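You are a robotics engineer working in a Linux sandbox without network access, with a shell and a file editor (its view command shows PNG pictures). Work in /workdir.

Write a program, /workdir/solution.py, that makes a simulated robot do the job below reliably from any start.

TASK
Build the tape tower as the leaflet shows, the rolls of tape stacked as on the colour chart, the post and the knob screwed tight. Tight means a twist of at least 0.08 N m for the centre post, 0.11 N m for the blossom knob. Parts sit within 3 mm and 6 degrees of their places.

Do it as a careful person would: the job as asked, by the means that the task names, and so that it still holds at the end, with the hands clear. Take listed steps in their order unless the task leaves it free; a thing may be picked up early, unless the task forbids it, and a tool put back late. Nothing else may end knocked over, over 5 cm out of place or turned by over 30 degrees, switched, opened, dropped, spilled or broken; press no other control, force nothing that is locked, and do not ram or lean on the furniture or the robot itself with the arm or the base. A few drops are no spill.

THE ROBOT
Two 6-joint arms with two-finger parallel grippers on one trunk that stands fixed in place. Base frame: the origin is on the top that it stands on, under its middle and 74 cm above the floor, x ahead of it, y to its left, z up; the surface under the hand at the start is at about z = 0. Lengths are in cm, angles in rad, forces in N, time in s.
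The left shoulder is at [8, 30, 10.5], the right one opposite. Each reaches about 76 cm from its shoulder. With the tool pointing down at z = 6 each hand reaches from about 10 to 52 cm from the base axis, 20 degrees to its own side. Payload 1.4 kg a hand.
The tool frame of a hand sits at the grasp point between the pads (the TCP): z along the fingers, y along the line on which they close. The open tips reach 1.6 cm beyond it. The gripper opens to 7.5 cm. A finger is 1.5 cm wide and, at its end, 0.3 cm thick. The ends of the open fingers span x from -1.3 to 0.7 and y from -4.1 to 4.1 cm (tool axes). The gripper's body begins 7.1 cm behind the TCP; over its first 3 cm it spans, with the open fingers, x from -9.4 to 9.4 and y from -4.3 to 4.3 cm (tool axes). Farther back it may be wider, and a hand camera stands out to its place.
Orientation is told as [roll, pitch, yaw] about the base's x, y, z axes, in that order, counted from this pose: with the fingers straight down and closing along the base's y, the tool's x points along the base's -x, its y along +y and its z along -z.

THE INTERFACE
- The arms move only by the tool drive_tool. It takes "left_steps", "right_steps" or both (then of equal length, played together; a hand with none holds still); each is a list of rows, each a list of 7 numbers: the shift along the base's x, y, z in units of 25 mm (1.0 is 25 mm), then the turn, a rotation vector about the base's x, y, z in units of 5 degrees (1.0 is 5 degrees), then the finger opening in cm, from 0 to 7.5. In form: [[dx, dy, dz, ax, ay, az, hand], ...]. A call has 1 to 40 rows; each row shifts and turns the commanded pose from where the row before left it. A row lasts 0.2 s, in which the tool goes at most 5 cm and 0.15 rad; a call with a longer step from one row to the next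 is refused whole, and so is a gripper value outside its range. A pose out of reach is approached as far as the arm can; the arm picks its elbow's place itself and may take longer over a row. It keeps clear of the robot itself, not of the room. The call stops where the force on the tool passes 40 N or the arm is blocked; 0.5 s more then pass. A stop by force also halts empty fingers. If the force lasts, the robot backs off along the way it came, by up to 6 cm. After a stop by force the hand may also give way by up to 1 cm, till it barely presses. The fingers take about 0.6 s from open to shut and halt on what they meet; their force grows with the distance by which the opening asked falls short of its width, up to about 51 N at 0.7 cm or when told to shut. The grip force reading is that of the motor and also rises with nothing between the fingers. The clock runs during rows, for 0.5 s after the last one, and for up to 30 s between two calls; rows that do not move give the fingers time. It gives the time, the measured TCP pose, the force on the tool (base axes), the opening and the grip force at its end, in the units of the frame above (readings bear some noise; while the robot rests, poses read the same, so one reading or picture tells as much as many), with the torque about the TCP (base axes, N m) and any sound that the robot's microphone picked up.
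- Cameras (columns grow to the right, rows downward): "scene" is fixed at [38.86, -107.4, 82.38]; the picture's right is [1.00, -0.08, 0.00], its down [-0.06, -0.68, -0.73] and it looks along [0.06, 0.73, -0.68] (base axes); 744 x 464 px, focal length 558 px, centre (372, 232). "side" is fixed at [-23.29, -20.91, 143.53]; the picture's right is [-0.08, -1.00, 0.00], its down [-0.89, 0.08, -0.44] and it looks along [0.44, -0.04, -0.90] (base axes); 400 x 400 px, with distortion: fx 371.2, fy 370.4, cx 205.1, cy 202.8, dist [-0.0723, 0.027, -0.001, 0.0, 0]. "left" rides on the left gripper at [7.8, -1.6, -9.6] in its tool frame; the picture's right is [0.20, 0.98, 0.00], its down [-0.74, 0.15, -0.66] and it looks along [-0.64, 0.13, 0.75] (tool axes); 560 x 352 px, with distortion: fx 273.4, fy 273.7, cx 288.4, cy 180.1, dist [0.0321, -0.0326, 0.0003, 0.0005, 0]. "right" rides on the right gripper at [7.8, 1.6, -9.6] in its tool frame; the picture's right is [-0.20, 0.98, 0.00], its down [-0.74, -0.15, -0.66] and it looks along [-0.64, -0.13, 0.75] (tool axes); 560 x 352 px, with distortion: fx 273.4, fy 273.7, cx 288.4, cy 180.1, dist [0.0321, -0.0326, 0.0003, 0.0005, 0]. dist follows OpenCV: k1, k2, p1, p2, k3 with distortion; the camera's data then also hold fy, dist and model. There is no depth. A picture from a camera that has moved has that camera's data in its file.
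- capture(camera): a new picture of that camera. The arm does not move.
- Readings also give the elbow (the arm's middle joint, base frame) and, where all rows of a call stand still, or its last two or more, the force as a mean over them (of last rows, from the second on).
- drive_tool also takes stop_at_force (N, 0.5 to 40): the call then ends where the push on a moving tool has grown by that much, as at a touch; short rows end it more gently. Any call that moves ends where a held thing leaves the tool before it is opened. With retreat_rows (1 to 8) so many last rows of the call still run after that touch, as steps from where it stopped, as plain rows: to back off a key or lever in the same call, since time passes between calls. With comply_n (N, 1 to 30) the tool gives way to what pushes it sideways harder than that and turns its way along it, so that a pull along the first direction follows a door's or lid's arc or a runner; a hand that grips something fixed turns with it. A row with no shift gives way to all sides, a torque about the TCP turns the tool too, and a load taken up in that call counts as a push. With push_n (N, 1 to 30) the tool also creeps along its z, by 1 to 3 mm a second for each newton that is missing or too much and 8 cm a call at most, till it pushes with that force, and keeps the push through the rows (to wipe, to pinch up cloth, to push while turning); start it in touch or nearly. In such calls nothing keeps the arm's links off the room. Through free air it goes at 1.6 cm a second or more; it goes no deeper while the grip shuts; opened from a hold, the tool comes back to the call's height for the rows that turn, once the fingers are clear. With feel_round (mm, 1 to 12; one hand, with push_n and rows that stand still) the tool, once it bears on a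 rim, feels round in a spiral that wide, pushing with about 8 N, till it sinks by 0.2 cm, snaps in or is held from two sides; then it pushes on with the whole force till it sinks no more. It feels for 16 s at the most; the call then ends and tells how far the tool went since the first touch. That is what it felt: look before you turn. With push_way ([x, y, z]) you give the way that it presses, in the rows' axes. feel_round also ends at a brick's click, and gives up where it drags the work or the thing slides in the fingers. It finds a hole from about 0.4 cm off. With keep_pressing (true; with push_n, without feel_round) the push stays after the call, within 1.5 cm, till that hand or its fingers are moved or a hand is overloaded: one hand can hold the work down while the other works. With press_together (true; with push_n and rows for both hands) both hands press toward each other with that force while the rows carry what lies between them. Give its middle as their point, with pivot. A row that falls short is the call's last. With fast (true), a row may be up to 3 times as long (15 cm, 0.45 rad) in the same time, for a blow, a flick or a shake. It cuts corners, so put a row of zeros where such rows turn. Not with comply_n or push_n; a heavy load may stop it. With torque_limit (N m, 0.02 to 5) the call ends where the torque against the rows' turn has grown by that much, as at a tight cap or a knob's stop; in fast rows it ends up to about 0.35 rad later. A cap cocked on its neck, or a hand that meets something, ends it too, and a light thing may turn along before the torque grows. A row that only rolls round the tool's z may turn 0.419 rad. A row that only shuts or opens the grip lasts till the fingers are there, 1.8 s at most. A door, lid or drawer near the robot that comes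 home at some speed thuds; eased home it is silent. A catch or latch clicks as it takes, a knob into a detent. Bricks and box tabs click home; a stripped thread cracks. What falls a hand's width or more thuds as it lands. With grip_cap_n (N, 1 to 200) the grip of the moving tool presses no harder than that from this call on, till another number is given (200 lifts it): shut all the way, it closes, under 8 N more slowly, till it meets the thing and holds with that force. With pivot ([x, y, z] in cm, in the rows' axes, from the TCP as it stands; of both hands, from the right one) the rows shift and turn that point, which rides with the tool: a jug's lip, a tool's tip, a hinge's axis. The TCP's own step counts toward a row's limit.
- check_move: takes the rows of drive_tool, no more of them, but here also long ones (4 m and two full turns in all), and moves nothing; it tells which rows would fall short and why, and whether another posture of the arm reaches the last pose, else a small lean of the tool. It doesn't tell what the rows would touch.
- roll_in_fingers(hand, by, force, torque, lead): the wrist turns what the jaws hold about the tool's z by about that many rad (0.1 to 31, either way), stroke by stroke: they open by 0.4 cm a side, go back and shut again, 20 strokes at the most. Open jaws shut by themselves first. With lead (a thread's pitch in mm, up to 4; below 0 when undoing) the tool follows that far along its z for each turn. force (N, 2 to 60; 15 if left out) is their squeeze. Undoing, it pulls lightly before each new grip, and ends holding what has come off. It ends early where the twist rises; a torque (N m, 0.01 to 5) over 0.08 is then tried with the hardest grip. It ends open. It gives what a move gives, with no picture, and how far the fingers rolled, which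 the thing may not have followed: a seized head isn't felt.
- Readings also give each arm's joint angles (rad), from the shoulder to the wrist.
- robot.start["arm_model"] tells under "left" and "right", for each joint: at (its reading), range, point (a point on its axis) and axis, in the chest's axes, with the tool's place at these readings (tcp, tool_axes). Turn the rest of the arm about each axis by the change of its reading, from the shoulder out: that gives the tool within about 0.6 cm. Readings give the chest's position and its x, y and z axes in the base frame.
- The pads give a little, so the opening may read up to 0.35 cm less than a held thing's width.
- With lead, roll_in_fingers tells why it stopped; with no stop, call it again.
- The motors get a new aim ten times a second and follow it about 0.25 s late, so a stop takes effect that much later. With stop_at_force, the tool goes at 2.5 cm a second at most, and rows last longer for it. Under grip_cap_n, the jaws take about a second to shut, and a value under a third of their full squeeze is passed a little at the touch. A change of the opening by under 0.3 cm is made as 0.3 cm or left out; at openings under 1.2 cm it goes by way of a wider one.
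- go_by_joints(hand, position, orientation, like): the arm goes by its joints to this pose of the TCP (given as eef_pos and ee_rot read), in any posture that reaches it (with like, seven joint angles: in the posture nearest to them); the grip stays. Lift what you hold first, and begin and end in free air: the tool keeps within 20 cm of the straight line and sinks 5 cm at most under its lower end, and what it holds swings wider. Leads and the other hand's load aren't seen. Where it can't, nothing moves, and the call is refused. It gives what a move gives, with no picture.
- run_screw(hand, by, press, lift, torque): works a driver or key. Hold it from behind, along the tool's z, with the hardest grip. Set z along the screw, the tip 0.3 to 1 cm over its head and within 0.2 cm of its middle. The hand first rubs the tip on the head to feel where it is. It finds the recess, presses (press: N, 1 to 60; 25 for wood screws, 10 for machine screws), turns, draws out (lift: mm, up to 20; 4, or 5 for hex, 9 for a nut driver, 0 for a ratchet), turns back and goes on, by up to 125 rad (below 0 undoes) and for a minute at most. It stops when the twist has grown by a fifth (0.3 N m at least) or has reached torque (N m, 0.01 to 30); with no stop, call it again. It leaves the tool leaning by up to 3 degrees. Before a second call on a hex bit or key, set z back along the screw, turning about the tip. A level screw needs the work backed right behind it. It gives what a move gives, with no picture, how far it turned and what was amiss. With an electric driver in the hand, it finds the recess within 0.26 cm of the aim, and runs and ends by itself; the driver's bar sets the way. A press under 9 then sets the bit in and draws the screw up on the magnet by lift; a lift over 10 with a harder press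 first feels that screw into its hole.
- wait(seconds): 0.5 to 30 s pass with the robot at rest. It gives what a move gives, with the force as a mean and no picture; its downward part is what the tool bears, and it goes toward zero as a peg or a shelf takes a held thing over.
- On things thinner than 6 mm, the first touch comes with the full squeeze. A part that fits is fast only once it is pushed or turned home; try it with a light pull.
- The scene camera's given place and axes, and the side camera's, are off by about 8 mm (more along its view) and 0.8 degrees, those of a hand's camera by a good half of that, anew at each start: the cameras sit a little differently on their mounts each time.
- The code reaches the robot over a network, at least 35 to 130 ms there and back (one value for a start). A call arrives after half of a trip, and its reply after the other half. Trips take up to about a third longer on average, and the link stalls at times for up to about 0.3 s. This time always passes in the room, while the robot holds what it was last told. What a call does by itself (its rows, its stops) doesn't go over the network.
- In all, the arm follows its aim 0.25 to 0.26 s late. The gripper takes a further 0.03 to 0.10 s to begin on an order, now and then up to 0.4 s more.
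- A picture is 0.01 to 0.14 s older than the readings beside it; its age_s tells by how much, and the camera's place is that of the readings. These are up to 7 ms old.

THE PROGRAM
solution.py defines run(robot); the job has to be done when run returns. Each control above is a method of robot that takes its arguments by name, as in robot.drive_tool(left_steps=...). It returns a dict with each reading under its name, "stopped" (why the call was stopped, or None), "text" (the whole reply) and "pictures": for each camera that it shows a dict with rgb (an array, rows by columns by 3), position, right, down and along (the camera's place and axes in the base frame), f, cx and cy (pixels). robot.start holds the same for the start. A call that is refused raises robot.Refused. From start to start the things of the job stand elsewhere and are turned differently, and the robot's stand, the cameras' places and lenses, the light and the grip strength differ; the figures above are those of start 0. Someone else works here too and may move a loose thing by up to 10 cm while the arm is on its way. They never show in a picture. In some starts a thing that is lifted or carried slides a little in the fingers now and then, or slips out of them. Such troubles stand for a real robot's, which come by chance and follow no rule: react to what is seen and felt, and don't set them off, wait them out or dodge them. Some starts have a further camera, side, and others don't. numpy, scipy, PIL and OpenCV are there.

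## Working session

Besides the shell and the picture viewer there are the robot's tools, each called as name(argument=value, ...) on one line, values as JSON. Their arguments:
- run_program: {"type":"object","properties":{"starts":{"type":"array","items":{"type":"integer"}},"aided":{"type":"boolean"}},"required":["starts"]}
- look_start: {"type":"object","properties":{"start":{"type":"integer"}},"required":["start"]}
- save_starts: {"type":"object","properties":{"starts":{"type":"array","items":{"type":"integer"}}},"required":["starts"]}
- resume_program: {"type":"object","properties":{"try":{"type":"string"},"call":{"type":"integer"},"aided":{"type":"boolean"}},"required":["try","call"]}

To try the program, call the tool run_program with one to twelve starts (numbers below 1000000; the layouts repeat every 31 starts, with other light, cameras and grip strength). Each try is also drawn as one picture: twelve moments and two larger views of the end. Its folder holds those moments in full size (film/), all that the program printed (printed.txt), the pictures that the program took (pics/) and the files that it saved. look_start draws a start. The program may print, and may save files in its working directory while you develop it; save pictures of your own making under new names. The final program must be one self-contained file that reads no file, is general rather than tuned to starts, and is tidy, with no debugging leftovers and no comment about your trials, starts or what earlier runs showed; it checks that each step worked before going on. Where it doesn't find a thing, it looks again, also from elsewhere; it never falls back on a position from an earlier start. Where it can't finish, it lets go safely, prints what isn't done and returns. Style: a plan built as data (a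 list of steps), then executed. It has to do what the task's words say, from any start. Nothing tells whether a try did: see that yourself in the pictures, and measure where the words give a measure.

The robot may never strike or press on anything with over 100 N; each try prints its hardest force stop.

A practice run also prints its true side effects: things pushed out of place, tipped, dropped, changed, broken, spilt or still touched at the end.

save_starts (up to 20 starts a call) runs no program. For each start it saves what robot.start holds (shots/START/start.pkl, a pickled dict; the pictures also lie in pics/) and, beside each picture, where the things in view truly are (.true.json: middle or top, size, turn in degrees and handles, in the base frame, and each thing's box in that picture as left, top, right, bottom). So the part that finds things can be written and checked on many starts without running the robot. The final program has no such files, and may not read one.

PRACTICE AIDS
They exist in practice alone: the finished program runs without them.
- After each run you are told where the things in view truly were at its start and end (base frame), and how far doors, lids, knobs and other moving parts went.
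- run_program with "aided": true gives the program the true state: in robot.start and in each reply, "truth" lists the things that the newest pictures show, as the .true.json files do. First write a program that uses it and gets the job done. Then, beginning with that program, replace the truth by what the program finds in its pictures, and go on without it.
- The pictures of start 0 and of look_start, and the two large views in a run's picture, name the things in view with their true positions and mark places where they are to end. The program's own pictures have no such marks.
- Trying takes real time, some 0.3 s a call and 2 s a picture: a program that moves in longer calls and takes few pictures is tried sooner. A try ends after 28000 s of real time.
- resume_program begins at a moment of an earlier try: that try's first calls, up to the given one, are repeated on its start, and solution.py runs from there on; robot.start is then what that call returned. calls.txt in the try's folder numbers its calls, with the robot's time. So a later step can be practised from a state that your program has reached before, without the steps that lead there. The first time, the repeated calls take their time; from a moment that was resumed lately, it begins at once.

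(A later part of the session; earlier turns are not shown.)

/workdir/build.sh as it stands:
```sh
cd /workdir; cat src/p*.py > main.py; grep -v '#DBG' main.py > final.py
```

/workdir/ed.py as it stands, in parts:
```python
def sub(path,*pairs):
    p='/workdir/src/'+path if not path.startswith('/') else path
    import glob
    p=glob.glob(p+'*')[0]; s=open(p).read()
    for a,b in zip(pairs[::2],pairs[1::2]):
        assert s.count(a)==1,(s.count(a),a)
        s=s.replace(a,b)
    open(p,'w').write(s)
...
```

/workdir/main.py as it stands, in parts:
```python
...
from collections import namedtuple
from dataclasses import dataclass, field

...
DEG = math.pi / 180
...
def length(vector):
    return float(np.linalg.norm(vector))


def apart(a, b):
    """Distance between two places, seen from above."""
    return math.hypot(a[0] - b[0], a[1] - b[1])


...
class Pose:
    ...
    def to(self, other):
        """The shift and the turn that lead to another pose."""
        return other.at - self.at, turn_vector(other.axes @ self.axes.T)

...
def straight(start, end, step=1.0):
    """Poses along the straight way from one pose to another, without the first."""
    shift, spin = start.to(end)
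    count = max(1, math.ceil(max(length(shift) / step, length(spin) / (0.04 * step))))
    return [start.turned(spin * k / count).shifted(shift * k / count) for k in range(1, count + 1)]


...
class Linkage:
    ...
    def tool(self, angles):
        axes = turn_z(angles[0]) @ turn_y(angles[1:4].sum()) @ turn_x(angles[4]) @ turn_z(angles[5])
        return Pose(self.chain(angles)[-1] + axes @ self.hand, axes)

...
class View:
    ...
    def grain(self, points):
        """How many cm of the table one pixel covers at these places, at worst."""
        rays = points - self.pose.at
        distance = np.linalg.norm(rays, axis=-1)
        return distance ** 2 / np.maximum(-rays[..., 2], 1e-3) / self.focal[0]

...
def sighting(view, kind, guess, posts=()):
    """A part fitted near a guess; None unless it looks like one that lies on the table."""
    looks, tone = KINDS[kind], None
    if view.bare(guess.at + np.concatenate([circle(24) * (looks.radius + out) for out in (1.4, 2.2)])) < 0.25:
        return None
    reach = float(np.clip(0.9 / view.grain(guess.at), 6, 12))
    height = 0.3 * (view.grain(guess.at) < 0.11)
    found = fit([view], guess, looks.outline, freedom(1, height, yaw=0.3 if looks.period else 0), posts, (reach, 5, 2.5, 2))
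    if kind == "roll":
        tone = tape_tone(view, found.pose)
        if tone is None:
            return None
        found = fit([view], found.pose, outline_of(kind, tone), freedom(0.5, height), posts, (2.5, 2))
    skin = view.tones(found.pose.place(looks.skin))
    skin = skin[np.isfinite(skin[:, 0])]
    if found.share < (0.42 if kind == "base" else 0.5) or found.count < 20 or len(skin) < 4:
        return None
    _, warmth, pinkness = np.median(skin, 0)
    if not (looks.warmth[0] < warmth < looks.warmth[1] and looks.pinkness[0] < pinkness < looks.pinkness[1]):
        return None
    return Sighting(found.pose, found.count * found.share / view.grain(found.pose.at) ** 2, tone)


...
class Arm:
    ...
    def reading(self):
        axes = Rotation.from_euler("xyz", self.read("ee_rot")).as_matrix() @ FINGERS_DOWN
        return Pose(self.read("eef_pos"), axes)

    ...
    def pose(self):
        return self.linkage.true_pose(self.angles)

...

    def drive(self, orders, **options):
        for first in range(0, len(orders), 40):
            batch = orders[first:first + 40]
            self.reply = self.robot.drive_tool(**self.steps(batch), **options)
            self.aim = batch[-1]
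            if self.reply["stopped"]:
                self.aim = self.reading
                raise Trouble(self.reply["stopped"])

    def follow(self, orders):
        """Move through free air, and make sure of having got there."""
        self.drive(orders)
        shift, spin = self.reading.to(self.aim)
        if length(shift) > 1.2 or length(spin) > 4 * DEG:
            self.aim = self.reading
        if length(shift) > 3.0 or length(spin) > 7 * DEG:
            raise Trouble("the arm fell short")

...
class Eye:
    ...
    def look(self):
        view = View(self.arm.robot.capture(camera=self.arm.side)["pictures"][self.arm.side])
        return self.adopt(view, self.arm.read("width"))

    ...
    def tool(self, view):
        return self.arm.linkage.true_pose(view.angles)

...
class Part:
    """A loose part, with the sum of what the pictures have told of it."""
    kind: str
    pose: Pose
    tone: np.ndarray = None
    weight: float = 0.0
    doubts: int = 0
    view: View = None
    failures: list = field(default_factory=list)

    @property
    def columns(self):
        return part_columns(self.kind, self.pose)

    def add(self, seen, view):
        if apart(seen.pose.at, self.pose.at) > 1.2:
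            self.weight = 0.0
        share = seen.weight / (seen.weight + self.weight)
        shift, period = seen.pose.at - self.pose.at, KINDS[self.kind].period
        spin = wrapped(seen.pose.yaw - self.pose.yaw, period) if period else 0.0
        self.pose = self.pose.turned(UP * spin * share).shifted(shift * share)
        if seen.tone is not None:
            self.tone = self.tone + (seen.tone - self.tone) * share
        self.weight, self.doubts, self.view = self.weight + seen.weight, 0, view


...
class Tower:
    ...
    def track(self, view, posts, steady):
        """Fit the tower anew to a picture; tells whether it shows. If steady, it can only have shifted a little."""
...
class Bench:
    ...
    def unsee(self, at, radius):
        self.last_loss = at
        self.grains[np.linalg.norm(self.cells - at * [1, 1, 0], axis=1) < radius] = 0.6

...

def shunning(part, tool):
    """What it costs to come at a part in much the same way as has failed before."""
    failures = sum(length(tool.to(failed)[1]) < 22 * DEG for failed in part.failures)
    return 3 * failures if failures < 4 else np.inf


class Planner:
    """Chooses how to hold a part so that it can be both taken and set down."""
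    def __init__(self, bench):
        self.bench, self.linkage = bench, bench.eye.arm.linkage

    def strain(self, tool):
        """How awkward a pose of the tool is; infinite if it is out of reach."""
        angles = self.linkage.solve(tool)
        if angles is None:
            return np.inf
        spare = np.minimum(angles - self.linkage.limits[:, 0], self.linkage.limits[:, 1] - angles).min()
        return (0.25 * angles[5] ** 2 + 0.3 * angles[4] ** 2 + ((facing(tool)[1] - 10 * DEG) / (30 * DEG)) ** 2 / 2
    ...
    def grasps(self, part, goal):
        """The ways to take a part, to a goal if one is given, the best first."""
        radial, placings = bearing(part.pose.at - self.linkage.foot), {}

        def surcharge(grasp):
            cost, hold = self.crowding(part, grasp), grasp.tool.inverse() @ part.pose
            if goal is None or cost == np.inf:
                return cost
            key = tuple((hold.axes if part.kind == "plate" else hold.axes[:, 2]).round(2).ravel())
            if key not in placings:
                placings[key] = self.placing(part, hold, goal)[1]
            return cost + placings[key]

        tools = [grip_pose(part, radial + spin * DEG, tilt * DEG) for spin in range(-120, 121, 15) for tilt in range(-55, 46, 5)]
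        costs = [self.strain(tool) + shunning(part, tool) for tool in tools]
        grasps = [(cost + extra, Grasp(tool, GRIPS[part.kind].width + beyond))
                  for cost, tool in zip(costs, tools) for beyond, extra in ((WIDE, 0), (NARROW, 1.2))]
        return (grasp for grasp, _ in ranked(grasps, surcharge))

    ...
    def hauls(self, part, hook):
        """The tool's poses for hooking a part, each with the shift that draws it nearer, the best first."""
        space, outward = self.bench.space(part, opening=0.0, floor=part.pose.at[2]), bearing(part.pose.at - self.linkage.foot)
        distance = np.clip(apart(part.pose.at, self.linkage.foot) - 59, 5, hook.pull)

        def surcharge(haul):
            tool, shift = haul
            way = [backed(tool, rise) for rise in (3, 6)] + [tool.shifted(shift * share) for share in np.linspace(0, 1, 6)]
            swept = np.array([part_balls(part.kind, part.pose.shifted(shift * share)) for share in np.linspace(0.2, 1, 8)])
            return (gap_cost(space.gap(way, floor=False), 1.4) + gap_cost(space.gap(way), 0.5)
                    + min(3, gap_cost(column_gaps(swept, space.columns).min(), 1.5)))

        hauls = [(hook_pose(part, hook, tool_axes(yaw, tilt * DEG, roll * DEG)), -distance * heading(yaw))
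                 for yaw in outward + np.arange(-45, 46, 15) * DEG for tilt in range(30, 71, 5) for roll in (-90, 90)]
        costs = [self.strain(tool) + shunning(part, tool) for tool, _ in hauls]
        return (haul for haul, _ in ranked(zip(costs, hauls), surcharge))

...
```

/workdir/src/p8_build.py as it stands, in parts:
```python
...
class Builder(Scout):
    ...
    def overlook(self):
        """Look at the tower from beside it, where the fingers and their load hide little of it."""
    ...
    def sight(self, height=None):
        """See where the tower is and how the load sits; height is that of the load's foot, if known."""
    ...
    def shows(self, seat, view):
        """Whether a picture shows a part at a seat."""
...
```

```bash
cd /workdir && cat src/p8_build.py
```

```text
# ---------------------------------------------------------------- building

# The heights at which the foot of a part may land on something on its way home.
LEDGES = {
    "post": (STUD_TOP,),
    "spindle": (PEG_TOP,),
    "roll": (BASE_TOP + PIN_TOP, BASE_TOP + SHOULDER),
    "plate": (BASE_TOP + ROD_TOP, BASE_TOP + PIN_TOP),
    "knob": (BASE_TOP + ROD_TOP,),
}
# How far above home a part may come to rest and still be in: screws wait on their threads.
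STANDS_PROUD = {"post": 0.9, "spindle": 0.7, "roll": 0.6, "plate": 0.45, "knob": 0.7}
# Where round the likeliest place a hole is sought, along the hand's heading and across it.
SEARCH = 0.12 * np.array([(0, 0), (0, 0), (1, 0), (-1, 0), (0, 1), (0, -1), (1, 1), (-1, -1), (1, -1), (-1, 1), (2, 0), (-2, 0)])
BESIDE_HOLE = (0.0, 0.65)
# The twist to screw to, and the grip for that.
TWISTS = {"post": (0.125, 35), "knob": (0.18, 30)}


class Builder(Scout):
    """Takes the parts, sets them in place and screws them tight."""

    def __init__(self, robot, side):
        super().__init__(robot, side)
        self.planner = Planner(self.bench)
        self.load, self.hold, self.purpose = None, None, None

    # Steps of the plan.

    def make_room(self, _seat=None):
        """Move away the parts that the tower, once it is higher, would shut in at the arm's foot."""
        self.purpose = None
        for _ in range(8):
            shut_in = [part for part in self.bench.parts if part.kind != "post" and apart(part.pose.at, self.foot) < 11.5
                       and apart(part.pose.at, self.bench.tower.pose.at) < 22]
            if self.load:
                self.set_aside()
            elif not any(self.go_for(part) for part in shut_in):
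                return

    def install(self, seat):
        """Bring a part to its seat, by way of a new grip where that is needed, and see that it sits there."""
        for _ in range(16):
            if seat in self.bench.tower.filled:
                if self.shows(seat, self.sight()) or self.shows(seat, self.overlook()):
                    return
                self.bench.tower.filled.remove(seat)
                self.bench.unsee(self.bench.tower.pose.at, 25)
                raise Trouble("the part is not at its place")
            if self.load is None:
                self.fetch(seat)
                continue
            placing = self.purpose == seat and self.planner.placing(self.load, self.hold, self.goal(seat), slack=4 * DEG)[0]
            if placing:
                self.insert(seat, placing)
            else:
                self.set_aside()
        raise Trouble("the part doesn't get there")

    def tighten(self, seat):
        """Turn a screw, stroke by stroke, till its twist is well over what is asked."""
        arm, tower, grip = self.arm, self.bench.tower, GRIPS[seat.kind]
        wanted, force = TWISTS[seat.kind]
        twists = []
        for stroke in range(24):
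            arc = self.planner.arc(seat)
            if len(arc) < 6:
                raise Trouble("no room to turn the screw")
            arc = [tower.pose.inverse() @ tool for tool in arc]
            self.swing_back([tower.pose @ tool for tool in arc], grip.width + 1.6)
            before = tower.pose
            self.sight()
            arc = [before.shifted(tower.pose.at - before.at) @ tool for tool in arc]
            arm.settle(arc[0], 0.12)
            if abs(arm.grip(0, grip_cap_n=force) - grip.width) > 0.5:
                raise Trouble("the screw is not between the fingers")
            done, rows, tight = 1, 2, False
            while done < len(arc) and not tight:
                arm.drive([arm.order(tool) for tool in arc[done:done + rows]])
                twists.append(arm.read("torque")[2])
                beyond_friction = np.array(twists[-3:]) - np.clip(np.median(twists), 0.03, 0.08)
                done, rows = done + rows, 1 if beyond_friction[-1] > 0.05 else 2
                tight = len(twists) > 2 and max(beyond_friction.mean(), beyond_friction[-1] - 0.08) > wanted
            note("twists", stroke, np.array(twists[-9:]))  #DBG
            arm.grip(grip.width + 1.6)
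            if tight:
                self.rise(3)
                return self.sight()
        raise Trouble("the screw doesn't come tight")

    def withdraw(self, _seat=None):
        """Take the hand clear of the tower."""
        self.rise(3)
        outward = bearing(self.bench.tower.pose.at - self.foot)
        space = self.bench.space(floor=ROD_TOP)
        poses = [Pose(self.foot + 20 * heading(outward + swing * DEG) + 20 * UP, tool_axes(outward + swing * DEG, 10 * DEG))
                 for swing in (0, -20, 20, -40, 40)]
        self.go(max(poses, key=lambda pose: min(space.gap([pose]), 5)), self.bench.space())

    # Taking a part.

    def goal(self, seat):
        return Goal(self.bench.tower.place(seat), [height - seat.height for height in LEDGES[seat.kind]])

    def find(self, seat):
        bench = self.bench
        for spread in (12, 12, 16, 16, 22, 22, 30, 30, 45, 45, 45, 45):
            if bench.part_for(seat) is None:
                self.peer(bench.unseen(bench.tower.pose.at if bench.last_loss is None else bench.last_loss, spread))
        if bench.part_for(seat) is None:
            bench.unsee(bench.tower.pose.at, 100)
            raise Trouble("the part is nowhere to be seen")
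        return bench.part_for(seat)

    def fetch(self, seat):
        """Take the part for a seat, or else do what brings that nearer."""
        part, self.purpose = self.find(seat), seat
        if self.go_for(part, self.goal(seat)) or self.go_for(part) or self.haul(part):
            return
        part.failures.clear()
        self.purpose = None
        others = sorted(self.bench.parts, key=lambda other: apart(other.pose.at, part.pose.at))[1:]
        if not any(self.go_for(other) for other in others if apart(other.pose.at, part.pose.at) < 14):
            raise Trouble("the part can't be reached")

    def go_for(self, part, goal=None):
        """Look at a part from above, and take it if it is as expected; tells whether there was a way to try."""
        arm, grasps = self.arm, itertools.islice(self.planner.grasps(part, goal), 40)
        grasp = next((grasp for grasp in grasps if self.can_come_at(*grasp, HOVER)), None)
        if grasp is None:
            return False
        note("fetch", self.purpose and self.purpose.colour or part.kind, part.pose.at, "r %.0f" % apart(part.pose.at, self.foot), np.array(facing(grasp.tool)) / DEG, grasp.opening, goal is not None)  #DBG
        high = self.hover(part, *grasp, HOVER)
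        grasp = grasp._replace(tool=grip_pose(part, *facing(grasp.tool)))
        if high and (self.purpose is None or self.bench.part_for(self.purpose) is part):
            part.failures.append(grasp.tool)
            if self.planner.crowding(part, grasp) < np.inf and arm.can_pass(straight(arm.aim, arm.order(grasp.tool), 2)):
                self.take(part, grasp.tool, high)
        return True

    def can_come_at(self, tool, opening, rise):
        """Whether there is a way to above a pose, and the robot lets the hand down from there."""
        arm, space = self.arm, self.bench.space(opening=opening)
        arm.opening = opening
        try:
            way = space.route(arm.angles, arm.posture(backed(tool, rise)))
        except Trouble:
            return False
        orders = [arm.linkage.tool(angles) for angles in way[::-4][::-1]]
        return arm.can_pass(orders + [arm.order(backed(tool, rise / 2)), arm.order(tool)])

    def hover(self, part, tool, opening, rise):
        """Look at a part from above a pose; gives the picture if the part is still about there."""
        expected, space = part.pose, self.bench.space(opening=opening)
        self.arm.opening = opening
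        self.go(backed(tool, rise), space)
        view = self.eye.look()
        self.bench.update(view)
        note("hover", part.view is view, part.pose.at - expected.at)  #DBG
        if part.view is not view:
            part.failures.append(tool)
        return view if part.view is view and apart(part.pose.at, expected.at) < 2 else None

    def take(self, part, tool, high):
        arm, grip, looks, opening = self.arm, GRIPS[part.kind], KINDS[part.kind], self.arm.opening
        arm.glide(backed(tool, 2.5))
        low = self.eye.look()
        outline, posts = outline_of(part.kind, part.tone), self.bench.columns(part)
        found = fit([high, low], part.pose, outline, freedom(1, 0.3, yaw=0.2 if looks.period else 0), posts)
        check = fit([low], found.pose, outline, freedom(0.5, 0.1), posts, (3, 2))
        note("near", found.pose.at - part.pose.at, "%.2f %d" % found[1:], check.pose.at - found.pose.at, "%.2f %d" % check[1:])  #DBG
        if check.share < 0.4 or apart(found.pose.at, part.pose.at) > 1.0:
            return arm.glide(backed(tool, HOVER))
        pose = check.pose
        tool = tool.shifted(pose.at - part.pose.at)
        arm.glide(backed(tool, 0.4), 1.2)
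        arm.settle(tool, 0.2)
        width = arm.grip(0, grip_cap_n=grip.force)
        if abs(width - grip.width) > 0.45:
            arm.grip(opening)
            arm.glide(backed(tool, HOVER))
            raise Trouble("the fingers closed to %.1f cm" % width)
        hold = arm.pose.inverse() @ pose
        self.load, self.hold = part, hold.shifted([0, -hold.place(UP * grip.height)[1], 0])
        note("hold", hold.place(UP * grip.height))  #DBG
        self.bench.parts.remove(part)
        part.failures.clear()
        arm.glide(backed(arm.pose, 4), 1.5)

    def haul(self, part):
        """Draw a far part nearer with the tips of the shut fingers; tells whether there was a way to try."""
        arm, expected = self.arm, part.pose.at
        hooks = HOOKS.get(part.kind, ()) if apart(expected, self.foot) > 50 else ()
        hauls = (haul for hook in hooks for haul in itertools.islice(self.planner.hauls(part, hook), 25))
        tool, shift = next((haul for haul in hauls if self.can_come_at(haul[0], 0.0, 6)), (None, None))
        if tool is None:
            return False
        note("haul", part.kind, part.pose.at, shift, tool.axes[:, 2], tool.at - part.pose.at)  #DBG
        if self.hover(part, tool, 0.0, 6):
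            tool = tool.shifted(part.pose.at - expected)
            arm.glide(backed(tool, 1.0))
            arm.settle(tool, 0.3)
            for pose in straight(tool, tool.shifted(shift), 1.0):
                arm.nudge(pose)
                note("drag", arm.pose.at - pose.at, arm.read("force"))  #DBG
            arm.glide(backed(arm.pose, 5))
            self.bench.forget(part)
            self.bench.last_loss = part.pose.at + shift
        return True

    # Setting it down.

    def space(self):
        """What the hand has to keep clear of, with its load if it has one."""
        if self.load is None:
            return self.bench.space(opening=self.arm.opening)
        return self.bench.space(opening=GRIPS[self.load.kind].width, load=part_balls(self.load.kind, self.hold))

    def carry(self, pose):
        """Take the load through free air till it is at a pose."""
        self.go(pose @ self.hold.inverse(), self.space())

    def load_columns(self, tool):
        return part_columns(self.load.kind, tool @ self.hold) if self.load else []

    def overlook(self):
        """Look at the tower from beside it, where the fingers and their load hide little of it."""
        tower, lens, space = self.bench.tower, self.eye.latest, self.space()
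        outward = bearing(tower.pose.at - self.foot)

        def shown(tool):
            camera = tool @ self.eye.mount()
            points = tower.pose.place(tower.outline(tower.pose.inverse().place(camera.at)).points)
            inside = np.isfinite(lens.sample(lens.project(points, camera))[:, 0])
            return (inside & ~hidden(camera.at, points, self.load_columns(tool))).sum()

        tools = [Pose(tower.pose.at + turn_z(outward) @ [-back, side, height], tool_axes(outward + spin * DEG, tilt * DEG))
                 for back, side, height, spin, tilt in itertools.product((2, 6, 10), (-13, -8, 8, 13), (16, 20), (-25, 0, 25), (10, 22))]
        tools = sorted((tool for tool in tools if space.gap([tool]) > 2), key=shown, reverse=True)
        for tool in tools[:1] + [tool for tool in tools if apart(tool.at, tools[0].at) > 12][:1]:
            self.go(tool, space)
            view = self.eye.look()
            if tower.track(view, self.load_columns(self.eye.tool(view)), steady=False):
                note("overlook", tower.pose.at, "%.1f" % (tower.pose.yaw / DEG), "%.2f %d" % tower.last)  #DBG
                return view
        raise Trouble("the tower is nowhere to be seen")

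    def sight(self, height=None):
        """See where the tower is and how the load sits; height is that of the load's foot, if known."""
        view, tower = self.eye.look(), self.bench.tower
        before = tower.pose  #DBG
        if not tower.track(view, self.load_columns(self.eye.tool(view)), steady=self.load is not None):
            raise Trouble("the tower doesn't show")
        note("tower", tower.pose.at - before.at, "%.1f" % ((tower.pose.yaw - before.yaw) / DEG), "z %.2f" % tower.pose.at[2], "%.2f %d" % tower.last)  #DBG
        if self.load:
            self.see_load(view, height)
        return view

    def see_load(self, view, height=None):
        """Fit the load to a picture: where it was, or else slid down the pads. height is that of its foot, if known."""
        tool, kind = self.eye.tool(view), self.load.kind
        pose, yaw, outline = tool @ self.hold, facing(tool)[0], outline_of(kind, self.load.tone)
        if height is not None:
            pose = Pose([*pose.at[:2], height], pose.axes)
        spin, lean = 0.1 * bool(KINDS[kind].period), 0.002 if kind == "knob" else 0.02
        found = fit([view], pose, outline, [0.25, 0.12, 0.03, lean, lean, spin], (), (8, 5, 2.5, 2), yaw=yaw)
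        fits = [found]  #DBG
        if found.share < 0.5 or apart(found.pose.at, pose.at) > 0.17:
            spread = [0.25, 0.12, 0.8 if height is None else 0.03, lean, 3 * lean, 2 * spin]
            starts = [pose.shifted(-down * UP).turned(spin * sense * UP) for sense in ((-2, 0, 2) if spin else (0,))
                      for down in ((0, 0.4, 0.8, 1.3) if height is None else (0,))]
            slid = max((fit([view], pose, outline, spread, (), (12, 8, 5, 2.5, 2), start, yaw) for start in starts),
                       key=lambda each: each.share)
            fits.append(slid)  #DBG
            found = slid if slid.share > max(found.share + 0.1, 0.42) else found
        note("inhand", *(f"{(turn_z(-yaw) @ d[0]).round(2)} {(turn_z(-yaw) @ d[1] / DEG).round(1)} {f.share:.2f} {f.count}" for f in fits for d in [(tool @ self.hold).to(f.pose)]))  #DBG
        self.hold = tool.inverse() @ (found.pose if found.share > 0.3 else pose)

    def lower(self, target, ledges, depth):
        """Lower the load onto a pose, till it bears on something or is at a depth; tells how high it is then.

        The arm is soft: what the load bears on shows in how far the tool lags behind its aim.
        """
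        arm, lag, height = self.arm, 0.0, (self.arm.pose @ self.hold).at[2] - target.at[2]
        while height > depth + 0.1:
            near = min(abs(height - ledge - 0.2) for ledge in (*ledges, 0.0)) < 0.9
            step, before = 0.3 if near else 0.7, height - arm.aim.at[2]
            if lag < 0.75:
                arm.nudge(target.shifted(UP * (height - step)) @ self.hold.inverse())
            else:
                arm.drive([arm.aim.shifted(-0.3 * UP)])
            height = (arm.pose @ self.hold).at[2] - target.at[2]
            lag += height - arm.aim.at[2] - before
            note("low", (arm.pose @ self.hold).at - target.at, "%.2f" % lag)  #DBG
            if lag > (1.15 if near else 1.6):
                arm.drive([arm.aim.shifted(UP * (lag - 0.8))])
                break
        return height

    def wiggle(self):
        """Move the load round in a small circle and twist it to and fro, to free it where it binds."""
        arm, axis = self.arm, (self.arm.aim @ self.hold).at
        ways = [*circle(8), *circle(8), np.zeros(3)]
        arm.drive([arm.aim.turned(UP * way[1] * 4 * DEG, axis).shifted(0.25 * way) for way in ways])

    def insert(self, seat, placing):
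        """Set the load on its seat, looking and trying again where it lands on a ledge, and let it go."""
        arm, tower, kind = self.arm, self.bench.tower, seat.kind
        ledges, local = self.goal(seat).ledges, tower.pose.inverse() @ placing.pose
        depth, home = placing.drop + 0.1 if kind == "roll" else -0.4, placing.drop + STANDS_PROUD[kind]

        def line_up(shift):
            arm.glide((tower.pose @ local).shifted(UP * (ledges[0] + 0.9)) @ self.hold.inverse(), 1.2)
            self.sight()
            return (tower.pose @ local).shifted(turn_z(facing(arm.pose)[0]) @ [*shift, 0])

        if kind == "plate":
            self.see_load(self.overlook())
        self.carry((tower.pose @ local).shifted(UP * (ledges[0] + 3)))
        self.sight()
        if kind == "knob":
            self.feel_height(line_up(BESIDE_HOLE), ledges[0])
        for shift in SEARCH:
            target = line_up(shift)
            rest = self.lower(target, ledges, depth)
            note("REST", seat.colour or kind, "%.2f" % rest, shift)  #DBG
            for _ in range(2):
                if home < rest < ledges[0] - 0.25:
                    self.wiggle()
                    rest = self.lower(target, ledges, depth)
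                    note("REST", "+", "%.2f" % rest)  #DBG
            if rest <= home or kind == "roll" and rest < ledges[-1] - ROLL_HEIGHT - 0.5:
                return self.release(seat, ledges[0] + 3 - rest)
            self.sight(next((target.at[2] + ledge for ledge in ledges if -0.25 < rest - ledge < 1.6), None))
            self.rise(max(ledges[0] + 0.9 - rest, 0.5))
        raise Trouble("the part doesn't go on")

    def feel_height(self, target, ledge):
        """Touch the load down on a ledge, which tells how far it stands out of the fingers."""
        rest = self.lower(target, [ledge], ledge - 0.7)
        note("FELT", "%.2f" % rest)  #DBG
        self.sight(target.at[2] + ledge)
        self.rise(0.9)

    def release(self, seat, rise):
        """Let the load go at its seat; a screw is first started on its thread."""
        arm, axis = self.arm, (self.arm.pose @ self.hold).at
        if seat.kind in SCREWS:
            arm.drive([arm.order(arm.pose.turned(-UP * spin * DEG, axis).shifted(-0.6 * UP)) for spin in range(8, 89, 8)])
        self.load = None
        self.bench.tower.filled.append(seat)
        arm.grip(GRIPS[seat.kind].width + LOOSE)
        self.rise(rise)

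    def shows(self, seat, view):
        """Whether a picture shows a part at a seat."""
        home, outline = self.bench.tower.place(seat), seat_outline(seat)
        if seat.kind == "knob":
            home = upright(home.at, knob_yaw(view, home.at + 0.35 * UP))
        spread = freedom(0.1 if seat.colour else 0.02, 0.5, 0.01, 0.1 * (seat.kind == "knob"))
        found = fit([view], home, outline, spread, self.bench.tower.columns(seat), (8, 5, 2.5, 2))
        note("CONFIRM", seat.colour or seat.kind, found.pose.at - home.at, "%.1f" % (found.pose.lean / DEG), "%.2f %d" % found[1:])  #DBG
        return found.share > 0.35 and found.count > 10 and abs(found.pose.at[2] - home.at[2]) < STANDS_PROUD[seat.kind]

    def set_aside(self):
        """Set the load down on a free patch of the table."""
        arm, part = self.arm, self.load
        placing = self.planner.free_spot(part, self.hold)
        if placing is None:
            raise Trouble("no free place on the table")
        note("aside", placing.pose.at)  #DBG
        self.carry(placing.pose.shifted(3 * UP))
        view = self.eye.look()
        self.see_load(view)
        self.bench.load_columns = self.load_columns(arm.pose)
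        self.bench.update(view)
        self.bench.load_columns = []
        if column_gaps(part_balls(part.kind, placing.pose)[None], self.bench.columns()).min() < 0.6:
            return
        arm.glide(placing.pose.shifted(1.2 * UP) @ self.hold.inverse(), 1.2)
        self.lower(placing.pose, (), -0.8)
        pose = arm.pose @ self.hold
        part.pose, part.weight, self.load = upright(pose.at * [1, 1, 0], pose.yaw), 0.0, None
        self.bench.parts.append(part)
        arm.grip(GRIPS[part.kind].width + WIDE)
        arm.glide(backed(arm.pose, 5))

    # Small moves.

    def rise(self, height):
        self.arm.glide(self.arm.pose.shifted(UP * height), 1.5)

    def swing_back(self, arc, opening):
        """Bring the open fingers round a screw, at the start of a stroke."""
        arm = self.arm
        nearest = int(np.argmin([length(arm.pose.to(tool)[1]) for tool in arc]))
        arm.opening = opening
        if apart(arm.pose.at, arc[nearest].at) > 1.0:
            self.go(arc[nearest].shifted(4.5 * UP), self.bench.space(opening=opening))
            self.sight()
        arm.glide(arc[nearest], 1.5)
        if nearest:
            arm.follow([arm.order(tool) for tool in arc[nearest - 1::-1]])

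    def give_up(self):
        """Set down what the hand holds, and take it clear."""
        for _ in range(4):
            if self.load:
                self.set_aside()
        self.withdraw()

    def recover(self):
        """After trouble: see whether the load is still there, and get the hand into free air."""
        arm = self.arm
        if self.load and abs(arm.read("width") - GRIPS[self.load.kind].width) > 0.6:
            self.load = None
            self.bench.unsee(arm.pose.at, 25)
        if self.load is None:
            arm.grip(min(arm.read("width") + 1.2, OPEN))
        if arm.pose.at[2] < 13:
            near_tower = apart(arm.pose.at, self.bench.tower.pose.at) < BASE_RADIUS
            arm.glide(arm.pose.shifted(UP * (14.5 - arm.pose.at[2])) if near_tower else backed(arm.pose, 4))
        self.overlook()
```

```bash
cd /workdir && cat > /tmp/e.py <<'EOF'
from ed import *
sub('p2', "height = 0.3 * (view.grain(guess.at) < 0.11)", "height = 0.3 * (length(guess.at - view.pose.at) < 26)")
sub('p3', '''    def drive(self, orders, **options):
        for first''', '''    def drive(self, orders, **options):
        orders = [pose for ends in zip([self.aim] + orders, orders) for pose in straight(*ends, 3.6)]
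        for first''')
sub('p3', '''            self.aim = batch[-1]
            if self.reply["stopped"]:
                self.aim = self.reading
                raise''', '''            halted = self.reply["stopped"] or "out of reach" in self.reply["text"]
            self.aim = self.reading if halted else batch[-1]
            if self.reply["stopped"]:
                raise''')
sub('p3', '''        shift, spin = self.reading.to(self.aim)
        if length(shift) > 1.2''', '''        shift, spin = self.reading.to(orders[-1])
        if length(shift) > 1.2''')
sub('p5', "    failures: list = field(default_factory=list)\n", "")
sub('p1', "import dataclass, field", "import dataclass")
sub('p7', '''def shunning(part, tool):
    """What it costs to come at a part in much the same way as has failed before."""
    failures = sum(length(tool.to(failed)[1]) < 22 * DEG for failed in part.failures)
    return 3 * failures if failures < 4 else np.inf


''', '')
sub('p7', '''        self.bench, self.linkage = bench, bench.eye.arm.linkage
''', '''        self.bench, self.linkage = bench, bench.eye.arm.linkage
        self.failures = []

    def shunning(self, tool):
        """What it costs to bring the tool to much the same pose as has failed before."""
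        count = sum(apart(tool.at, failed.at) < 3 and length(tool.to(failed)[1]) < 22 * DEG for failed in self.failures)
        return 3 * count if count < 4 else np.inf
''')
sub('p7', "self.strain(tool) + shunning(part, tool) for tool in tools", "self.strain(tool) + self.shunning(tool) for tool in tools")
sub('p7', "self.strain(tool) + shunning(part, tool) for tool, _", "self.strain(tool) + self.shunning(tool) for tool, _")
sub('p8', '''                if self.shows(seat, self.sight()) or self.shows(seat, self.overlook()):
''', '''                view = self.eye.look()
                if tower.track(view, (), steady=False) and self.shows(seat, view) or self.shows(seat, self.overlook()):
''')
sub('p8', '''        for _ in range(16):
            if seat in self.bench.tower.filled:''', '''        tower = self.bench.tower
        for _ in range(16):
            if seat in tower.filled:''')
sub('p8', '''                self.bench.tower.filled.remove(seat)
                self.bench.unsee(self.bench.tower.pose.at, 25)''', '''                tower.filled.remove(seat)
                self.bench.unsee(tower.pose.at, 25)''')
EOF
PYTHONPATH=/workdir python3 /tmp/e.py; sed -i 's/part\.failures\./self.planner.failures./' src/p8_build.py; grep -n failures src/*.py; sh build.sh; cat ed.py; cat lay.py | head -60; grep -rh "out of reach" runs/037*/*34*/calls.txt 2>/dev/null | head -3; ls; ls runs 2>/dev/null | tail -3
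```

```text
src/p7_plan.py:90:        self.failures = []
src/p7_plan.py:94:        count = sum(apart(tool.at, failed.at) < 3 and length(tool.to(failed)[1]) < 22 * DEG for failed in self.failures)
src/p8_build.py:124:        self.planner.failures.clear()
src/p8_build.py:140:            self.planner.failures.append(grasp.tool)
src/p8_build.py:165:            self.planner.failures.append(tool)
src/p8_build.py:191:        self.planner.failures.clear()
def sub(path,*pairs):
    p='/workdir/src/'+path if not path.startswith('/') else path
    import glob
    p=glob.glob(p+'*')[0]; s=open(p).read()
    for a,b in zip(pairs[::2],pairs[1::2]):
        assert s.count(a)==1,(s.count(a),a)
        s=s.replace(a,b)
    open(p,'w').write(s)
def func(path,name,text):
    """replace a def (method or function) by name"""
    import glob,re
    p=glob.glob('/workdir/src/'+path+'*')[0]; L=open(p).read().split('\n')
    i=[k for k,l in enumerate(L) if re.match(r'\s*def '+name+r'\(',l)]; assert len(i)==1,(name,i); i=i[0]
    ind=len(L[i])-len(L[i].lstrip()); j=i+1
    while j<len(L) and (not L[j].strip() or len(L[j])-len(L[j].lstrip())>ind): j+=1
    while not L[j-1].strip(): j-=1
    new=text.strip('\n').split('\n') if text.strip() else []
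    if not new:
        while j<len(L) and not L[j].strip(): j+=1
    open(p,'w').write('\n'.join(L[:i]+new+L[j:]))
from main import *
import pickle
from mont import load
np.set_printoptions(precision=2,suppress=True,linewidth=200)
class R: pass
def scene(s):
    d=pickle.load(open(f'/workdir/sv/{s}.pkl','rb')); r=R(); r.start=load(s); sc=Scout(r,d['side']); b=sc.bench
    sc.arm.linkage.errors,sc.eye.offset=d['errors'],d['offset']
    b.parts=[Part(k,upright(at,yaw),tone,w) for k,at,yaw,tone,w in d['parts']]
    b.tower=Tower(upright(*d['tower'])); b.boards=[Board(upright(at,yaw),w,h,l,None) for at,yaw,w,h,l in d['boards']]; b.stands=d['stands']
    return sc
__pycache__
build.sh
cal13.pkl
dev.py
e13.pkl
ed.py
exp1.py
exp2.py
exp3.py
exp4.py
exp5.py
exp6.py
exp7.py
exp8.py
exp9.py
final.py
hook_old.py
kin.py
lay.py
main.py
mont.py
nt.sh
ov.py
pics
pics.py
prof.py
resume.json
rig.py
rp.py
runs
shots
sol_exp1.py
solution.py
src
start0
stub.py
sv
sv.py
t1.py
t10.py
t11.py
t12.py
t13.py
t14.py
t15.py
t16.py
t17.py
t18.py
t19.py
t2.py
t20.py
t21.py
t22.py
t23.py
t24.py
t25.py
t26.py
t27.py
t28.py
t29.py
t3.py
t30.py
t31.py
t32.py
t33.py
t34.py
t35.py
t36.py
t4.py
t5.py
t6.py
t7.py
t8.py
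t9.py
top.py
tr.sh
v
vis0.py
xa.py
xb.py
xc.py
xd.py
xe.py
xk.py
xp.py
xq.py
xr.py
xs.py
xt.py
xu.py
zoom.py
037_start37
037_start75
037_start79
```

```bash
cd /workdir && ls runs/037_start34 | head; cat rig.py | head -80; cat tr.sh nt.sh; grep -rhoi ".\{80\}out of reach.\{160\}" runs/03[4-7]_*/ --include=*.txt --include=*.json* | sort | uniq -c | sort -rn | head
```

```text
calls.txt
film
film.png
pics
printed.txt
solution.py
tape.pkl
trace.txt
used.py
"""dev harness: records calls, replays them for resume / offline debugging."""
import pickle, json, os, glob, time, sys
import numpy as np
class End(BaseException): pass
class Refused(Exception): pass
def read(path):
    out=[]
    with open(path,'rb') as f:
        while True:
            try: out.append(pickle.load(f))
            except EOFError: return out
def folder(n):
    a,_,b=str(n).partition('.'); return glob.glob('/workdir/runs/%03d_start%s'%(int(a),b or '*'))[0]
def brief(k,side=None):
    o={}
    for a,b in k.items():
        if a.endswith('_steps'):
            r=np.array(b); o[a[0]]='n%d d%s r%s w%.1f'%(len(r),(r[:,:3].sum(0)*2.5).round(2).tolist(),(r[:,3:6].sum(0)*5).round(1).tolist(),r[-1,6])
        else: o[a]=np.round(b,2).tolist() if isinstance(b,(list,float)) else b
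    return ' '.join(f'{a}={b}' for a,b in o.items())
class Tape:
    def __init__(s,robot=None,past=None,upto=None,record=True):
        s.robot=robot; s.n=0
        s.past=read(folder(past)+'/tape.pkl') if past is not None else [('start',{},dict(robot.start))]
        if upto is not None: s.past=s.past[:upto+1]
        s.start=s.past[0][2]; s.Refused=robot.Refused if robot else Refused
        s.out=open('tape.pkl','wb') if robot and record else None
        s.txt=open('trace.txt','w') if robot and record else None
        s.put(s.past[0]); s.last=s.start
    def put(s,e):
        if s.out: pickle.dump(e,s.out); s.out.flush()
    def note(s,*a):
        t=' '.join(str(x) for x in a)
        if s.txt: s.txt.write('   # '+t+'\n'); s.txt.flush()
        elif not getattr(s,'quiet',0): print('   #',s.n,t)
    @property
    def live(s): return s.n+1>=len(s.past)
    def __getattr__(s,name):
        if name.startswith('_') or name in('quiet',): raise AttributeError(name)
        def call(**k):
            s.n+=1
            if s.n<len(s.past):
                e=s.past[s.n]
                if e[0]!=name: raise End(f'replay diverged at {s.n}: {e[0]} vs {name}')
                r=e[2]; k=e[1]
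            elif s.robot is None: raise End('tape over')
            else:
                try: r=dict(getattr(s.robot,name)(**k))
                except s.Refused as x: r=str(x)
            s.put((name,k,r))
            if s.txt:
                line=f'{s.n} {name} {brief(k)}'
                if isinstance(r,str): line+=' REFUSED '+r
                elif 'time' in r:
                    h=k.get('hand') or ('left' if 'left_steps' in k else 'right' if 'right_steps' in k else getattr(s,'_h','right')); s._h=h
                    line+=f" -> t{r['time']} {r[h+'_eef_pos']} F{r[h+'_force']} T{r[h+'_torque']} w{r[h+'_width']}/{r[h+'_finger_force']}"
                    extra=[l for l in r['text'].split('\n') if not l.startswith(('left_','right_','time:','chest','left joints','right joints','head pan'))]
                    if r['stopped']: line+=' STOP '+str(r['stopped'])[:200]
                    extra=[l for l in extra if not r['stopped'] or str(r['stopped'])[:40] not in l]
                    if extra: line+=' | '+' | '.join(extra)[:400]
                s.txt.write(line+'\n'); s.txt.flush()
            if isinstance(r,str): raise s.Refused(r)
            if 'time' in r: s.last=r
            return r
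        return call
def wrap(robot):
    open('used.py','w').write(open('/workdir/main.py').read())
    if robot.start.get('time',1)>0 :
        n,c=json.load(open('/workdir/resume.json')); return Tape(robot,n,c)
    return Tape(robot)
def use(run):
    """load the version of main that made this run (unless NEW=1)"""
    import importlib.util
    if os.environ.get('NEW'): import main; return main
    spec=importlib.util.spec_from_file_location('main',folder(run)+'/used.py'); m=importlib.util.module_from_spec(spec); sys.modules['main']=m; spec.loader.exec_module(m); return m
# tr.sh run[.start] fromcall [tocall]
F=$(python3 -c "import rig;print(rig.folder('$1'))")
sed -n "/^$2 /,/^${3:-999999} /p" $F/trace.txt | sed 's/capture camera=.*/cap/' | sed -e 's/drive_tool [rl]=//; s/, / /g' | tr '\n' '@' | sed 's/@   # / #/g; s/@/\n/g' | cut -c1-${W:-230}
# nt.sh run[.start] [from [to]] : notes only, with call numbers; PAT filters
F=$(python3 -c "import rig;print(rig.folder('$1'))")
awk -v a=${2:-0} -v b=${3:-999999} '/^[0-9]+ /{n=$1; if(match($0,/-> t[0-9.]+/)) t=substr($0,RSTART+4,RLENGTH-4); if(n>=a&&n<=b&&($0~/STOP|REFUSED/||$0~/ \| /)) print substr($0,1,300); next} {if(n>=a&&n<=b){sub(/^   # /,""); print n, $0}}' $F/trace.txt | grep -Ev "${NOT:- low }" | grep -E "${PAT:-.}" | sed 's/  */ /g; s/\[ /[/g; s/ \]/]/g; s/-0\. /0 /g; s/-0\.\]/0]/g; s/\([ []-\?\)0\./\1./g' | cut -c1-${W:-200}
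```

```bash
cd /workdir && grep -i "reach" runs/03[0-7]_*/trace.txt | grep -v check_move | grep -v '#' | sed 's/F\[.*w[0-9.]*\/[0-9.]*//' | cut -c1-420 | head -12; grep -i "reach" runs/0[23]*/trace.txt | grep -v check_move | grep -v '#' | wc -l
```

```text
runs/036_start36/trace.txt:618 drive_tool l=n1 d[-0.05, 0.01, -0.3] r[0.1, 0.2, -0.2] w0.0 -> t686.7 [23.69, 29.83, 6.23]  | left hand out of reach, approached as far as the arm can: row 1 (row 1: the arm would meet the robot's body; short by 0.3 cm and 0.0 rad)
runs/036_start36/trace.txt:620 drive_tool l=n1 d[0.0, 0.0, -0.3] r[0.0, 0.0, 0.0] w0.0 -> t688.2 [23.69, 29.83, 6.22]  | left hand out of reach, approached as far as the arm can: row 1 (row 1: the arm would meet the robot's body; short by 0.4 cm and 0.0 rad)
runs/036_start36/trace.txt:621 drive_tool l=n1 d[0.0, 0.0, -0.3] r[0.0, 0.0, 0.0] w0.0 -> t689.0 [23.69, 29.83, 6.22]  | left hand out of reach, approached as far as the arm can: row 1 (row 1: the arm would meet the robot's body; short by 0.3 cm and 0.0 rad)
runs/036_start36/trace.txt:627 drive_tool l=n1 d[-0.03, -0.0, -0.3] r[-0.1, -0.1, -0.2] w0.0 -> t696.9 [23.67, 29.84, 6.19]  | left hand out of reach, approached as far as the arm can: row 1 (row 1: the arm would meet the robot's body; short by 0.3 cm and 0.0 rad)
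runs/036_start36/trace.txt:628 drive_tool l=n1 d[0.0, 0.0, -0.3] r[0.0, 0.0, 0.0] w0.0 -> t697.7 [23.67, 29.84, 6.19]  | left hand out of reach, approached as far as the arm can: row 1 (row 1: the arm would meet the robot's body; short by 0.3 cm and 0.0 rad)
runs/036_start36/trace.txt:635 drive_tool l=n1 d[0.0, 0.0, -0.3] r[0.0, 0.0, 0.0] w0.0 -> t706.2 [23.66, 29.86, 6.12]  | left hand out of reach, approached as far as the arm can: row 1 (row 1: the arm would meet the robot's body; short by 0.3 cm and 0.0 rad)
runs/036_start36/trace.txt:660 drive_tool l=n1 d[-0.04, 0.01, -0.3] r[-0.1, 0.4, 0.1] w0.0 -> t726.8 [23.72, 29.86, 5.85]  | left hand out of reach, approached as far as the arm can: row 1 (row 1: the arm would meet the robot's body; short by 0.3 cm and 0.0 rad)
runs/036_start36/trace.txt:662 drive_tool l=n1 d[0.0, 0.0, -0.3] r[0.0, 0.0, 0.0] w0.0 -> t728.3 [23.71, 29.86, 5.85]  | left hand out of reach, approached as far as the arm can: row 1 (row 1: the arm would meet the robot's body; short by 0.3 cm and 0.0 rad)
runs/036_start36/trace.txt:668 drive_tool l=n1 d[-0.05, 0.04, -0.3] r[-0.0, 0.0, -0.2] w0.0 -> t736.0 [23.77, 29.84, 5.88]  | left hand out of reach, approached as far as the arm can: row 1 (row 1: the arm would meet the robot's body; short by 0.3 cm and 0.0 rad)
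runs/036_start36/trace.txt:669 drive_tool l=n1 d[-0.09, 0.03, -0.3] r[-0.0, 0.0, -0.2] w0.0 -> t736.8 [23.77, 29.84, 5.88]  | left hand out of reach, approached as far as the arm can: row 1 (row 1: the arm would meet the robot's body; short by 0.4 cm and 0.0 rad)
runs/036_start36/trace.txt:670 drive_tool l=n1 d[0.0, 0.0, -0.3] r[0.0, 0.0, 0.0] w0.0 -> t737.5 [23.76, 29.84, 5.88]  | left hand out of reach, approached as far as the arm can: row 1 (row 1: the arm would meet the robot's body; short by 0.3 cm and 0.0 rad)
runs/036_start36/trace.txt:677 drive_tool l=n1 d[-0.0, 0.0, -0.3] r[-0.0, 0.4, -0.3] w0.0 -> t746.0 [23.69, 29.87, 6.17]  | left hand out of reach, approached as far as the arm can: row 1 (row 1: the arm would meet the robot's body; short by 0.3 cm and 0.0 rad)
29
```

```bash
cd /workdir && sh nt.sh 36.36 590 720 | cut -c1-170; grep -i "reach" runs/0[23]*/trace.txt | grep -v check_move | grep -v '#' | sed 's/ drive_tool.*(row/ (row/' | cut -c1-200 | grep -v 036_start36
```

```text
591 hover True [-.11 .1 .23]
594 near [.03 .08 -.08] .52 99 [-.04 .09 .06] .76 88
598 hold [-.04 .14 .93]
601 tower [.01 .02 -.01] -.0 z -.07 .62 60
601 inhand [.15 .05 .01] [-.4 -.4 0] .66 61
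603 tower [.02 -.08 -.01] -.1 z -.08 .68 65
603 inhand [. 0 .] [-.2 -.3 .] .73 67
618 drive_tool l=n1 d[-.05, .01, -.3] r[.1, .2, -.2] w0.0 -> t686.7 [23.69, 29.83, 6.23] F[-.4, .4, .7] T[.03, .03, -.03] w4.0/14.5 | left hand out of reach, approached a
620 drive_tool l=n1 d[.0, .0, -.3] r[.0, .0, .0] w0.0 -> t688.2 [23.69, 29.83, 6.22] F[.0, .2, 1.7] T[.03, .04, .0] w4.0/14.3 | left hand out of reach, approached as far 
621 drive_tool l=n1 d[.0, .0, -.3] r[.0, .0, .0] w0.0 -> t689.0 [23.69, 29.83, 6.22] F[.2, 1.1, .6] T[-.01, -.01, -.04] w4.0/14.5 | left hand out of reach, approached as 
622 REST brown 1.28 [. .]
627 drive_tool l=n1 d[-.03, -.0, -.3] r[-.1, -.1, -.2] w0.0 -> t696.9 [23.67, 29.84, 6.19] F[1.0, .5, 1.0] T[-.04, .04, .03] w4.0/14.1 | left hand out of reach, approache
628 drive_tool l=n1 d[.0, .0, -.3] r[.0, .0, .0] w0.0 -> t697.7 [23.67, 29.84, 6.19] F[1.1, 1.5, .9] T[-.05, .06, .05] w4.0/14.7 | left hand out of reach, approached as f
629 REST + 1.17
635 drive_tool l=n1 d[.0, .0, -.3] r[.0, .0, .0] w0.0 -> t706.2 [23.66, 29.86, 6.12] F[.6, .1, .1] T[.0, .01, .0] w4.0/14.3 | left hand out of reach, approached as far as
636 REST + 1.27
637 tower [.05 .02 -.01] -.1 z -.08 .50 50
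637 inhand [-.02 -.02 .] [0 .1 .] .37 35 [-.11 -.02 .07] [.1 .2 0] .41 38
638 TROUBLE stack the brown roll at the front the arm fell short
640 overlook [28.92 29.96 -.08] 59.9 .49 91
642 tower [-.2 -.01 0] .1 z -.08 .54 52
642 inhand [.02 . .01] [.1 -.5 .] .66 62
644 tower [.05 . 0] .1 z -.08 .66 62
644 inhand [-.01 . .01] [.1 -.2 .] .80 75
660 drive_tool l=n1 d[-.04, .01, -.3] r[-.1, .4, .1] w0.0 -> t726.8 [23.72, 29.86, 5.85] F[.1, .8, .1] T[.03, .04, -.02] w4.0/14.2 | left hand out of reach, approached as
662 drive_tool l=n1 d[.0, .0, -.3] r[.0, .0, .0] w0.0 -> t728.3 [23.71, 29.86, 5.85] F[.6, .3, 1.1] T[.05, .0, .0] w4.0/14.5 | left hand out of reach, approached as far a
664 REST brown 1.03 [. .]
668 drive_tool l=n1 d[-.05, .04, -.3] r[-.0, .0, -.2] w0.0 -> t736.0 [23.77, 29.84, 5.88] F[1.0, .4, .3] T[-.04, .04, .03] w4.0/14.4 | left hand out of reach, approached 
669 drive_tool l=n1 d[-.09, .03, -.3] r[-.0, .0, -.2] w0.0 -> t736.8 [23.77, 29.84, 5.88] F[.7, .5, .4] T[-.01, .03, -.04] w4.0/15.0 | left hand out of reach, approached 
670 drive_tool l=n1 d[.0, .0, -.3] r[.0, .0, .0] w0.0 -> t737.5 [23.76, 29.84, 5.88] F[1.5, .3, .4] T[-.02, .02, -.08] w4.0/13.7 | left hand out of reach, approached as f
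672 REST + .88
677 drive_tool l=n1 d[-.0, .0, -.3] r[-.0, .4, -.3] w0.0 -> t746.0 [23.69, 29.87, 6.17] F[.0, .3, 1.4] T[-.04, .01, .01] w4.0/14.8 | left hand out of reach, approached as
679 drive_tool l=n1 d[.0, .0, -.3] r[.0, .0, .0] w0.0 -> t747.5 [23.68, 29.87, 6.17] F[.9, 1.0, 2.0] T[-.06, .05, -.03] w4.0/14.6 | left hand out of reach, approached as 
680 REST + 1.28
681 tower [.06 .06 .01] .1 z -.07 .44 44
681 inhand [-.01 -.01 .] [-.1 .1 .] .38 36 [-.12 -.01 .08] [. .6 .] .43 40
682 TROUBLE stack the brown roll at the front the arm fell short
684 overlook [28.9 29.96 -.07] 60.1 .49 90
686 tower [-.21 -.01 -.02] .1 z -.09 .57 55
686 inhand [-.01 . .] [. .2 0] .66 62
688 tower [.04 .04 .] -.0 z -.08 .66 62
688 inhand [-.01 -.01 .01] [-.1 -.1 .] .76 71
706 drive_tool l=n1 d[-.05, .0, -.3] r[.0, -.5, -.3] w0.0 -> t769.7 [23.71, 29.9, 5.75] F[.0, -.1, .7] T[.0, .06, .0] w4.0/14.4 | left hand out of reach, approached as fa
707 drive_tool l=n1 d[-.04, .01, -.3] r[.0, -.5, -.3] w0.0 -> t770.5 [23.71, 29.9, 5.75] F[.0, -.5, .3] T[.01, .05, .01] w4.0/14.3 | left hand out of reach, approached as
709 REST brown .83 [. .]
714 drive_tool l=n1 d[.0, .0, -.3] r[.0, .0, .0] w0.0 -> t779.0 [23.68, 29.89, 6.0] F[1.4, .6, .4] T[-.02, .05, .0] w4.0/14.6 | left hand out of reach, approached as far 
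715 drive_tool l=n1 d[.0, .0, -.3] r[.0, .0, .0] w0.0 -> t779.7 [23.68, 29.89, 6.0] F[1.0, 1.0, .1] T[-.05, .0, -.03] w4.0/14.5 | left hand out of reach, approached as fa
716 REST + 1.07
runs/037_start34/trace.txt:418 (row 3: the arm would meet the robot's body; short by 0.5 cm and 0.0 rad)
runs/037_start34/trace.txt:420 (row 1: the arm would meet the robot's body; short by 1.0 cm and 0.0 rad)
runs/037_start34/trace.txt:421 (row 2: the arm would meet the robot's body; short by 0.4 cm and 0.0 rad)
runs/037_start34/trace.txt:422 (row 1: the arm would meet the robot's body; short by 0.6 cm and 0.0 rad)
runs/037_start34/trace.txt:423 (row 2: the arm would meet the robot's body; short by 0.3 cm and 0.0 rad)
runs/037_start34/trace.txt:424 (row 1: the arm would meet the robot's body; short by 0.4 cm and 0.0 rad)
```

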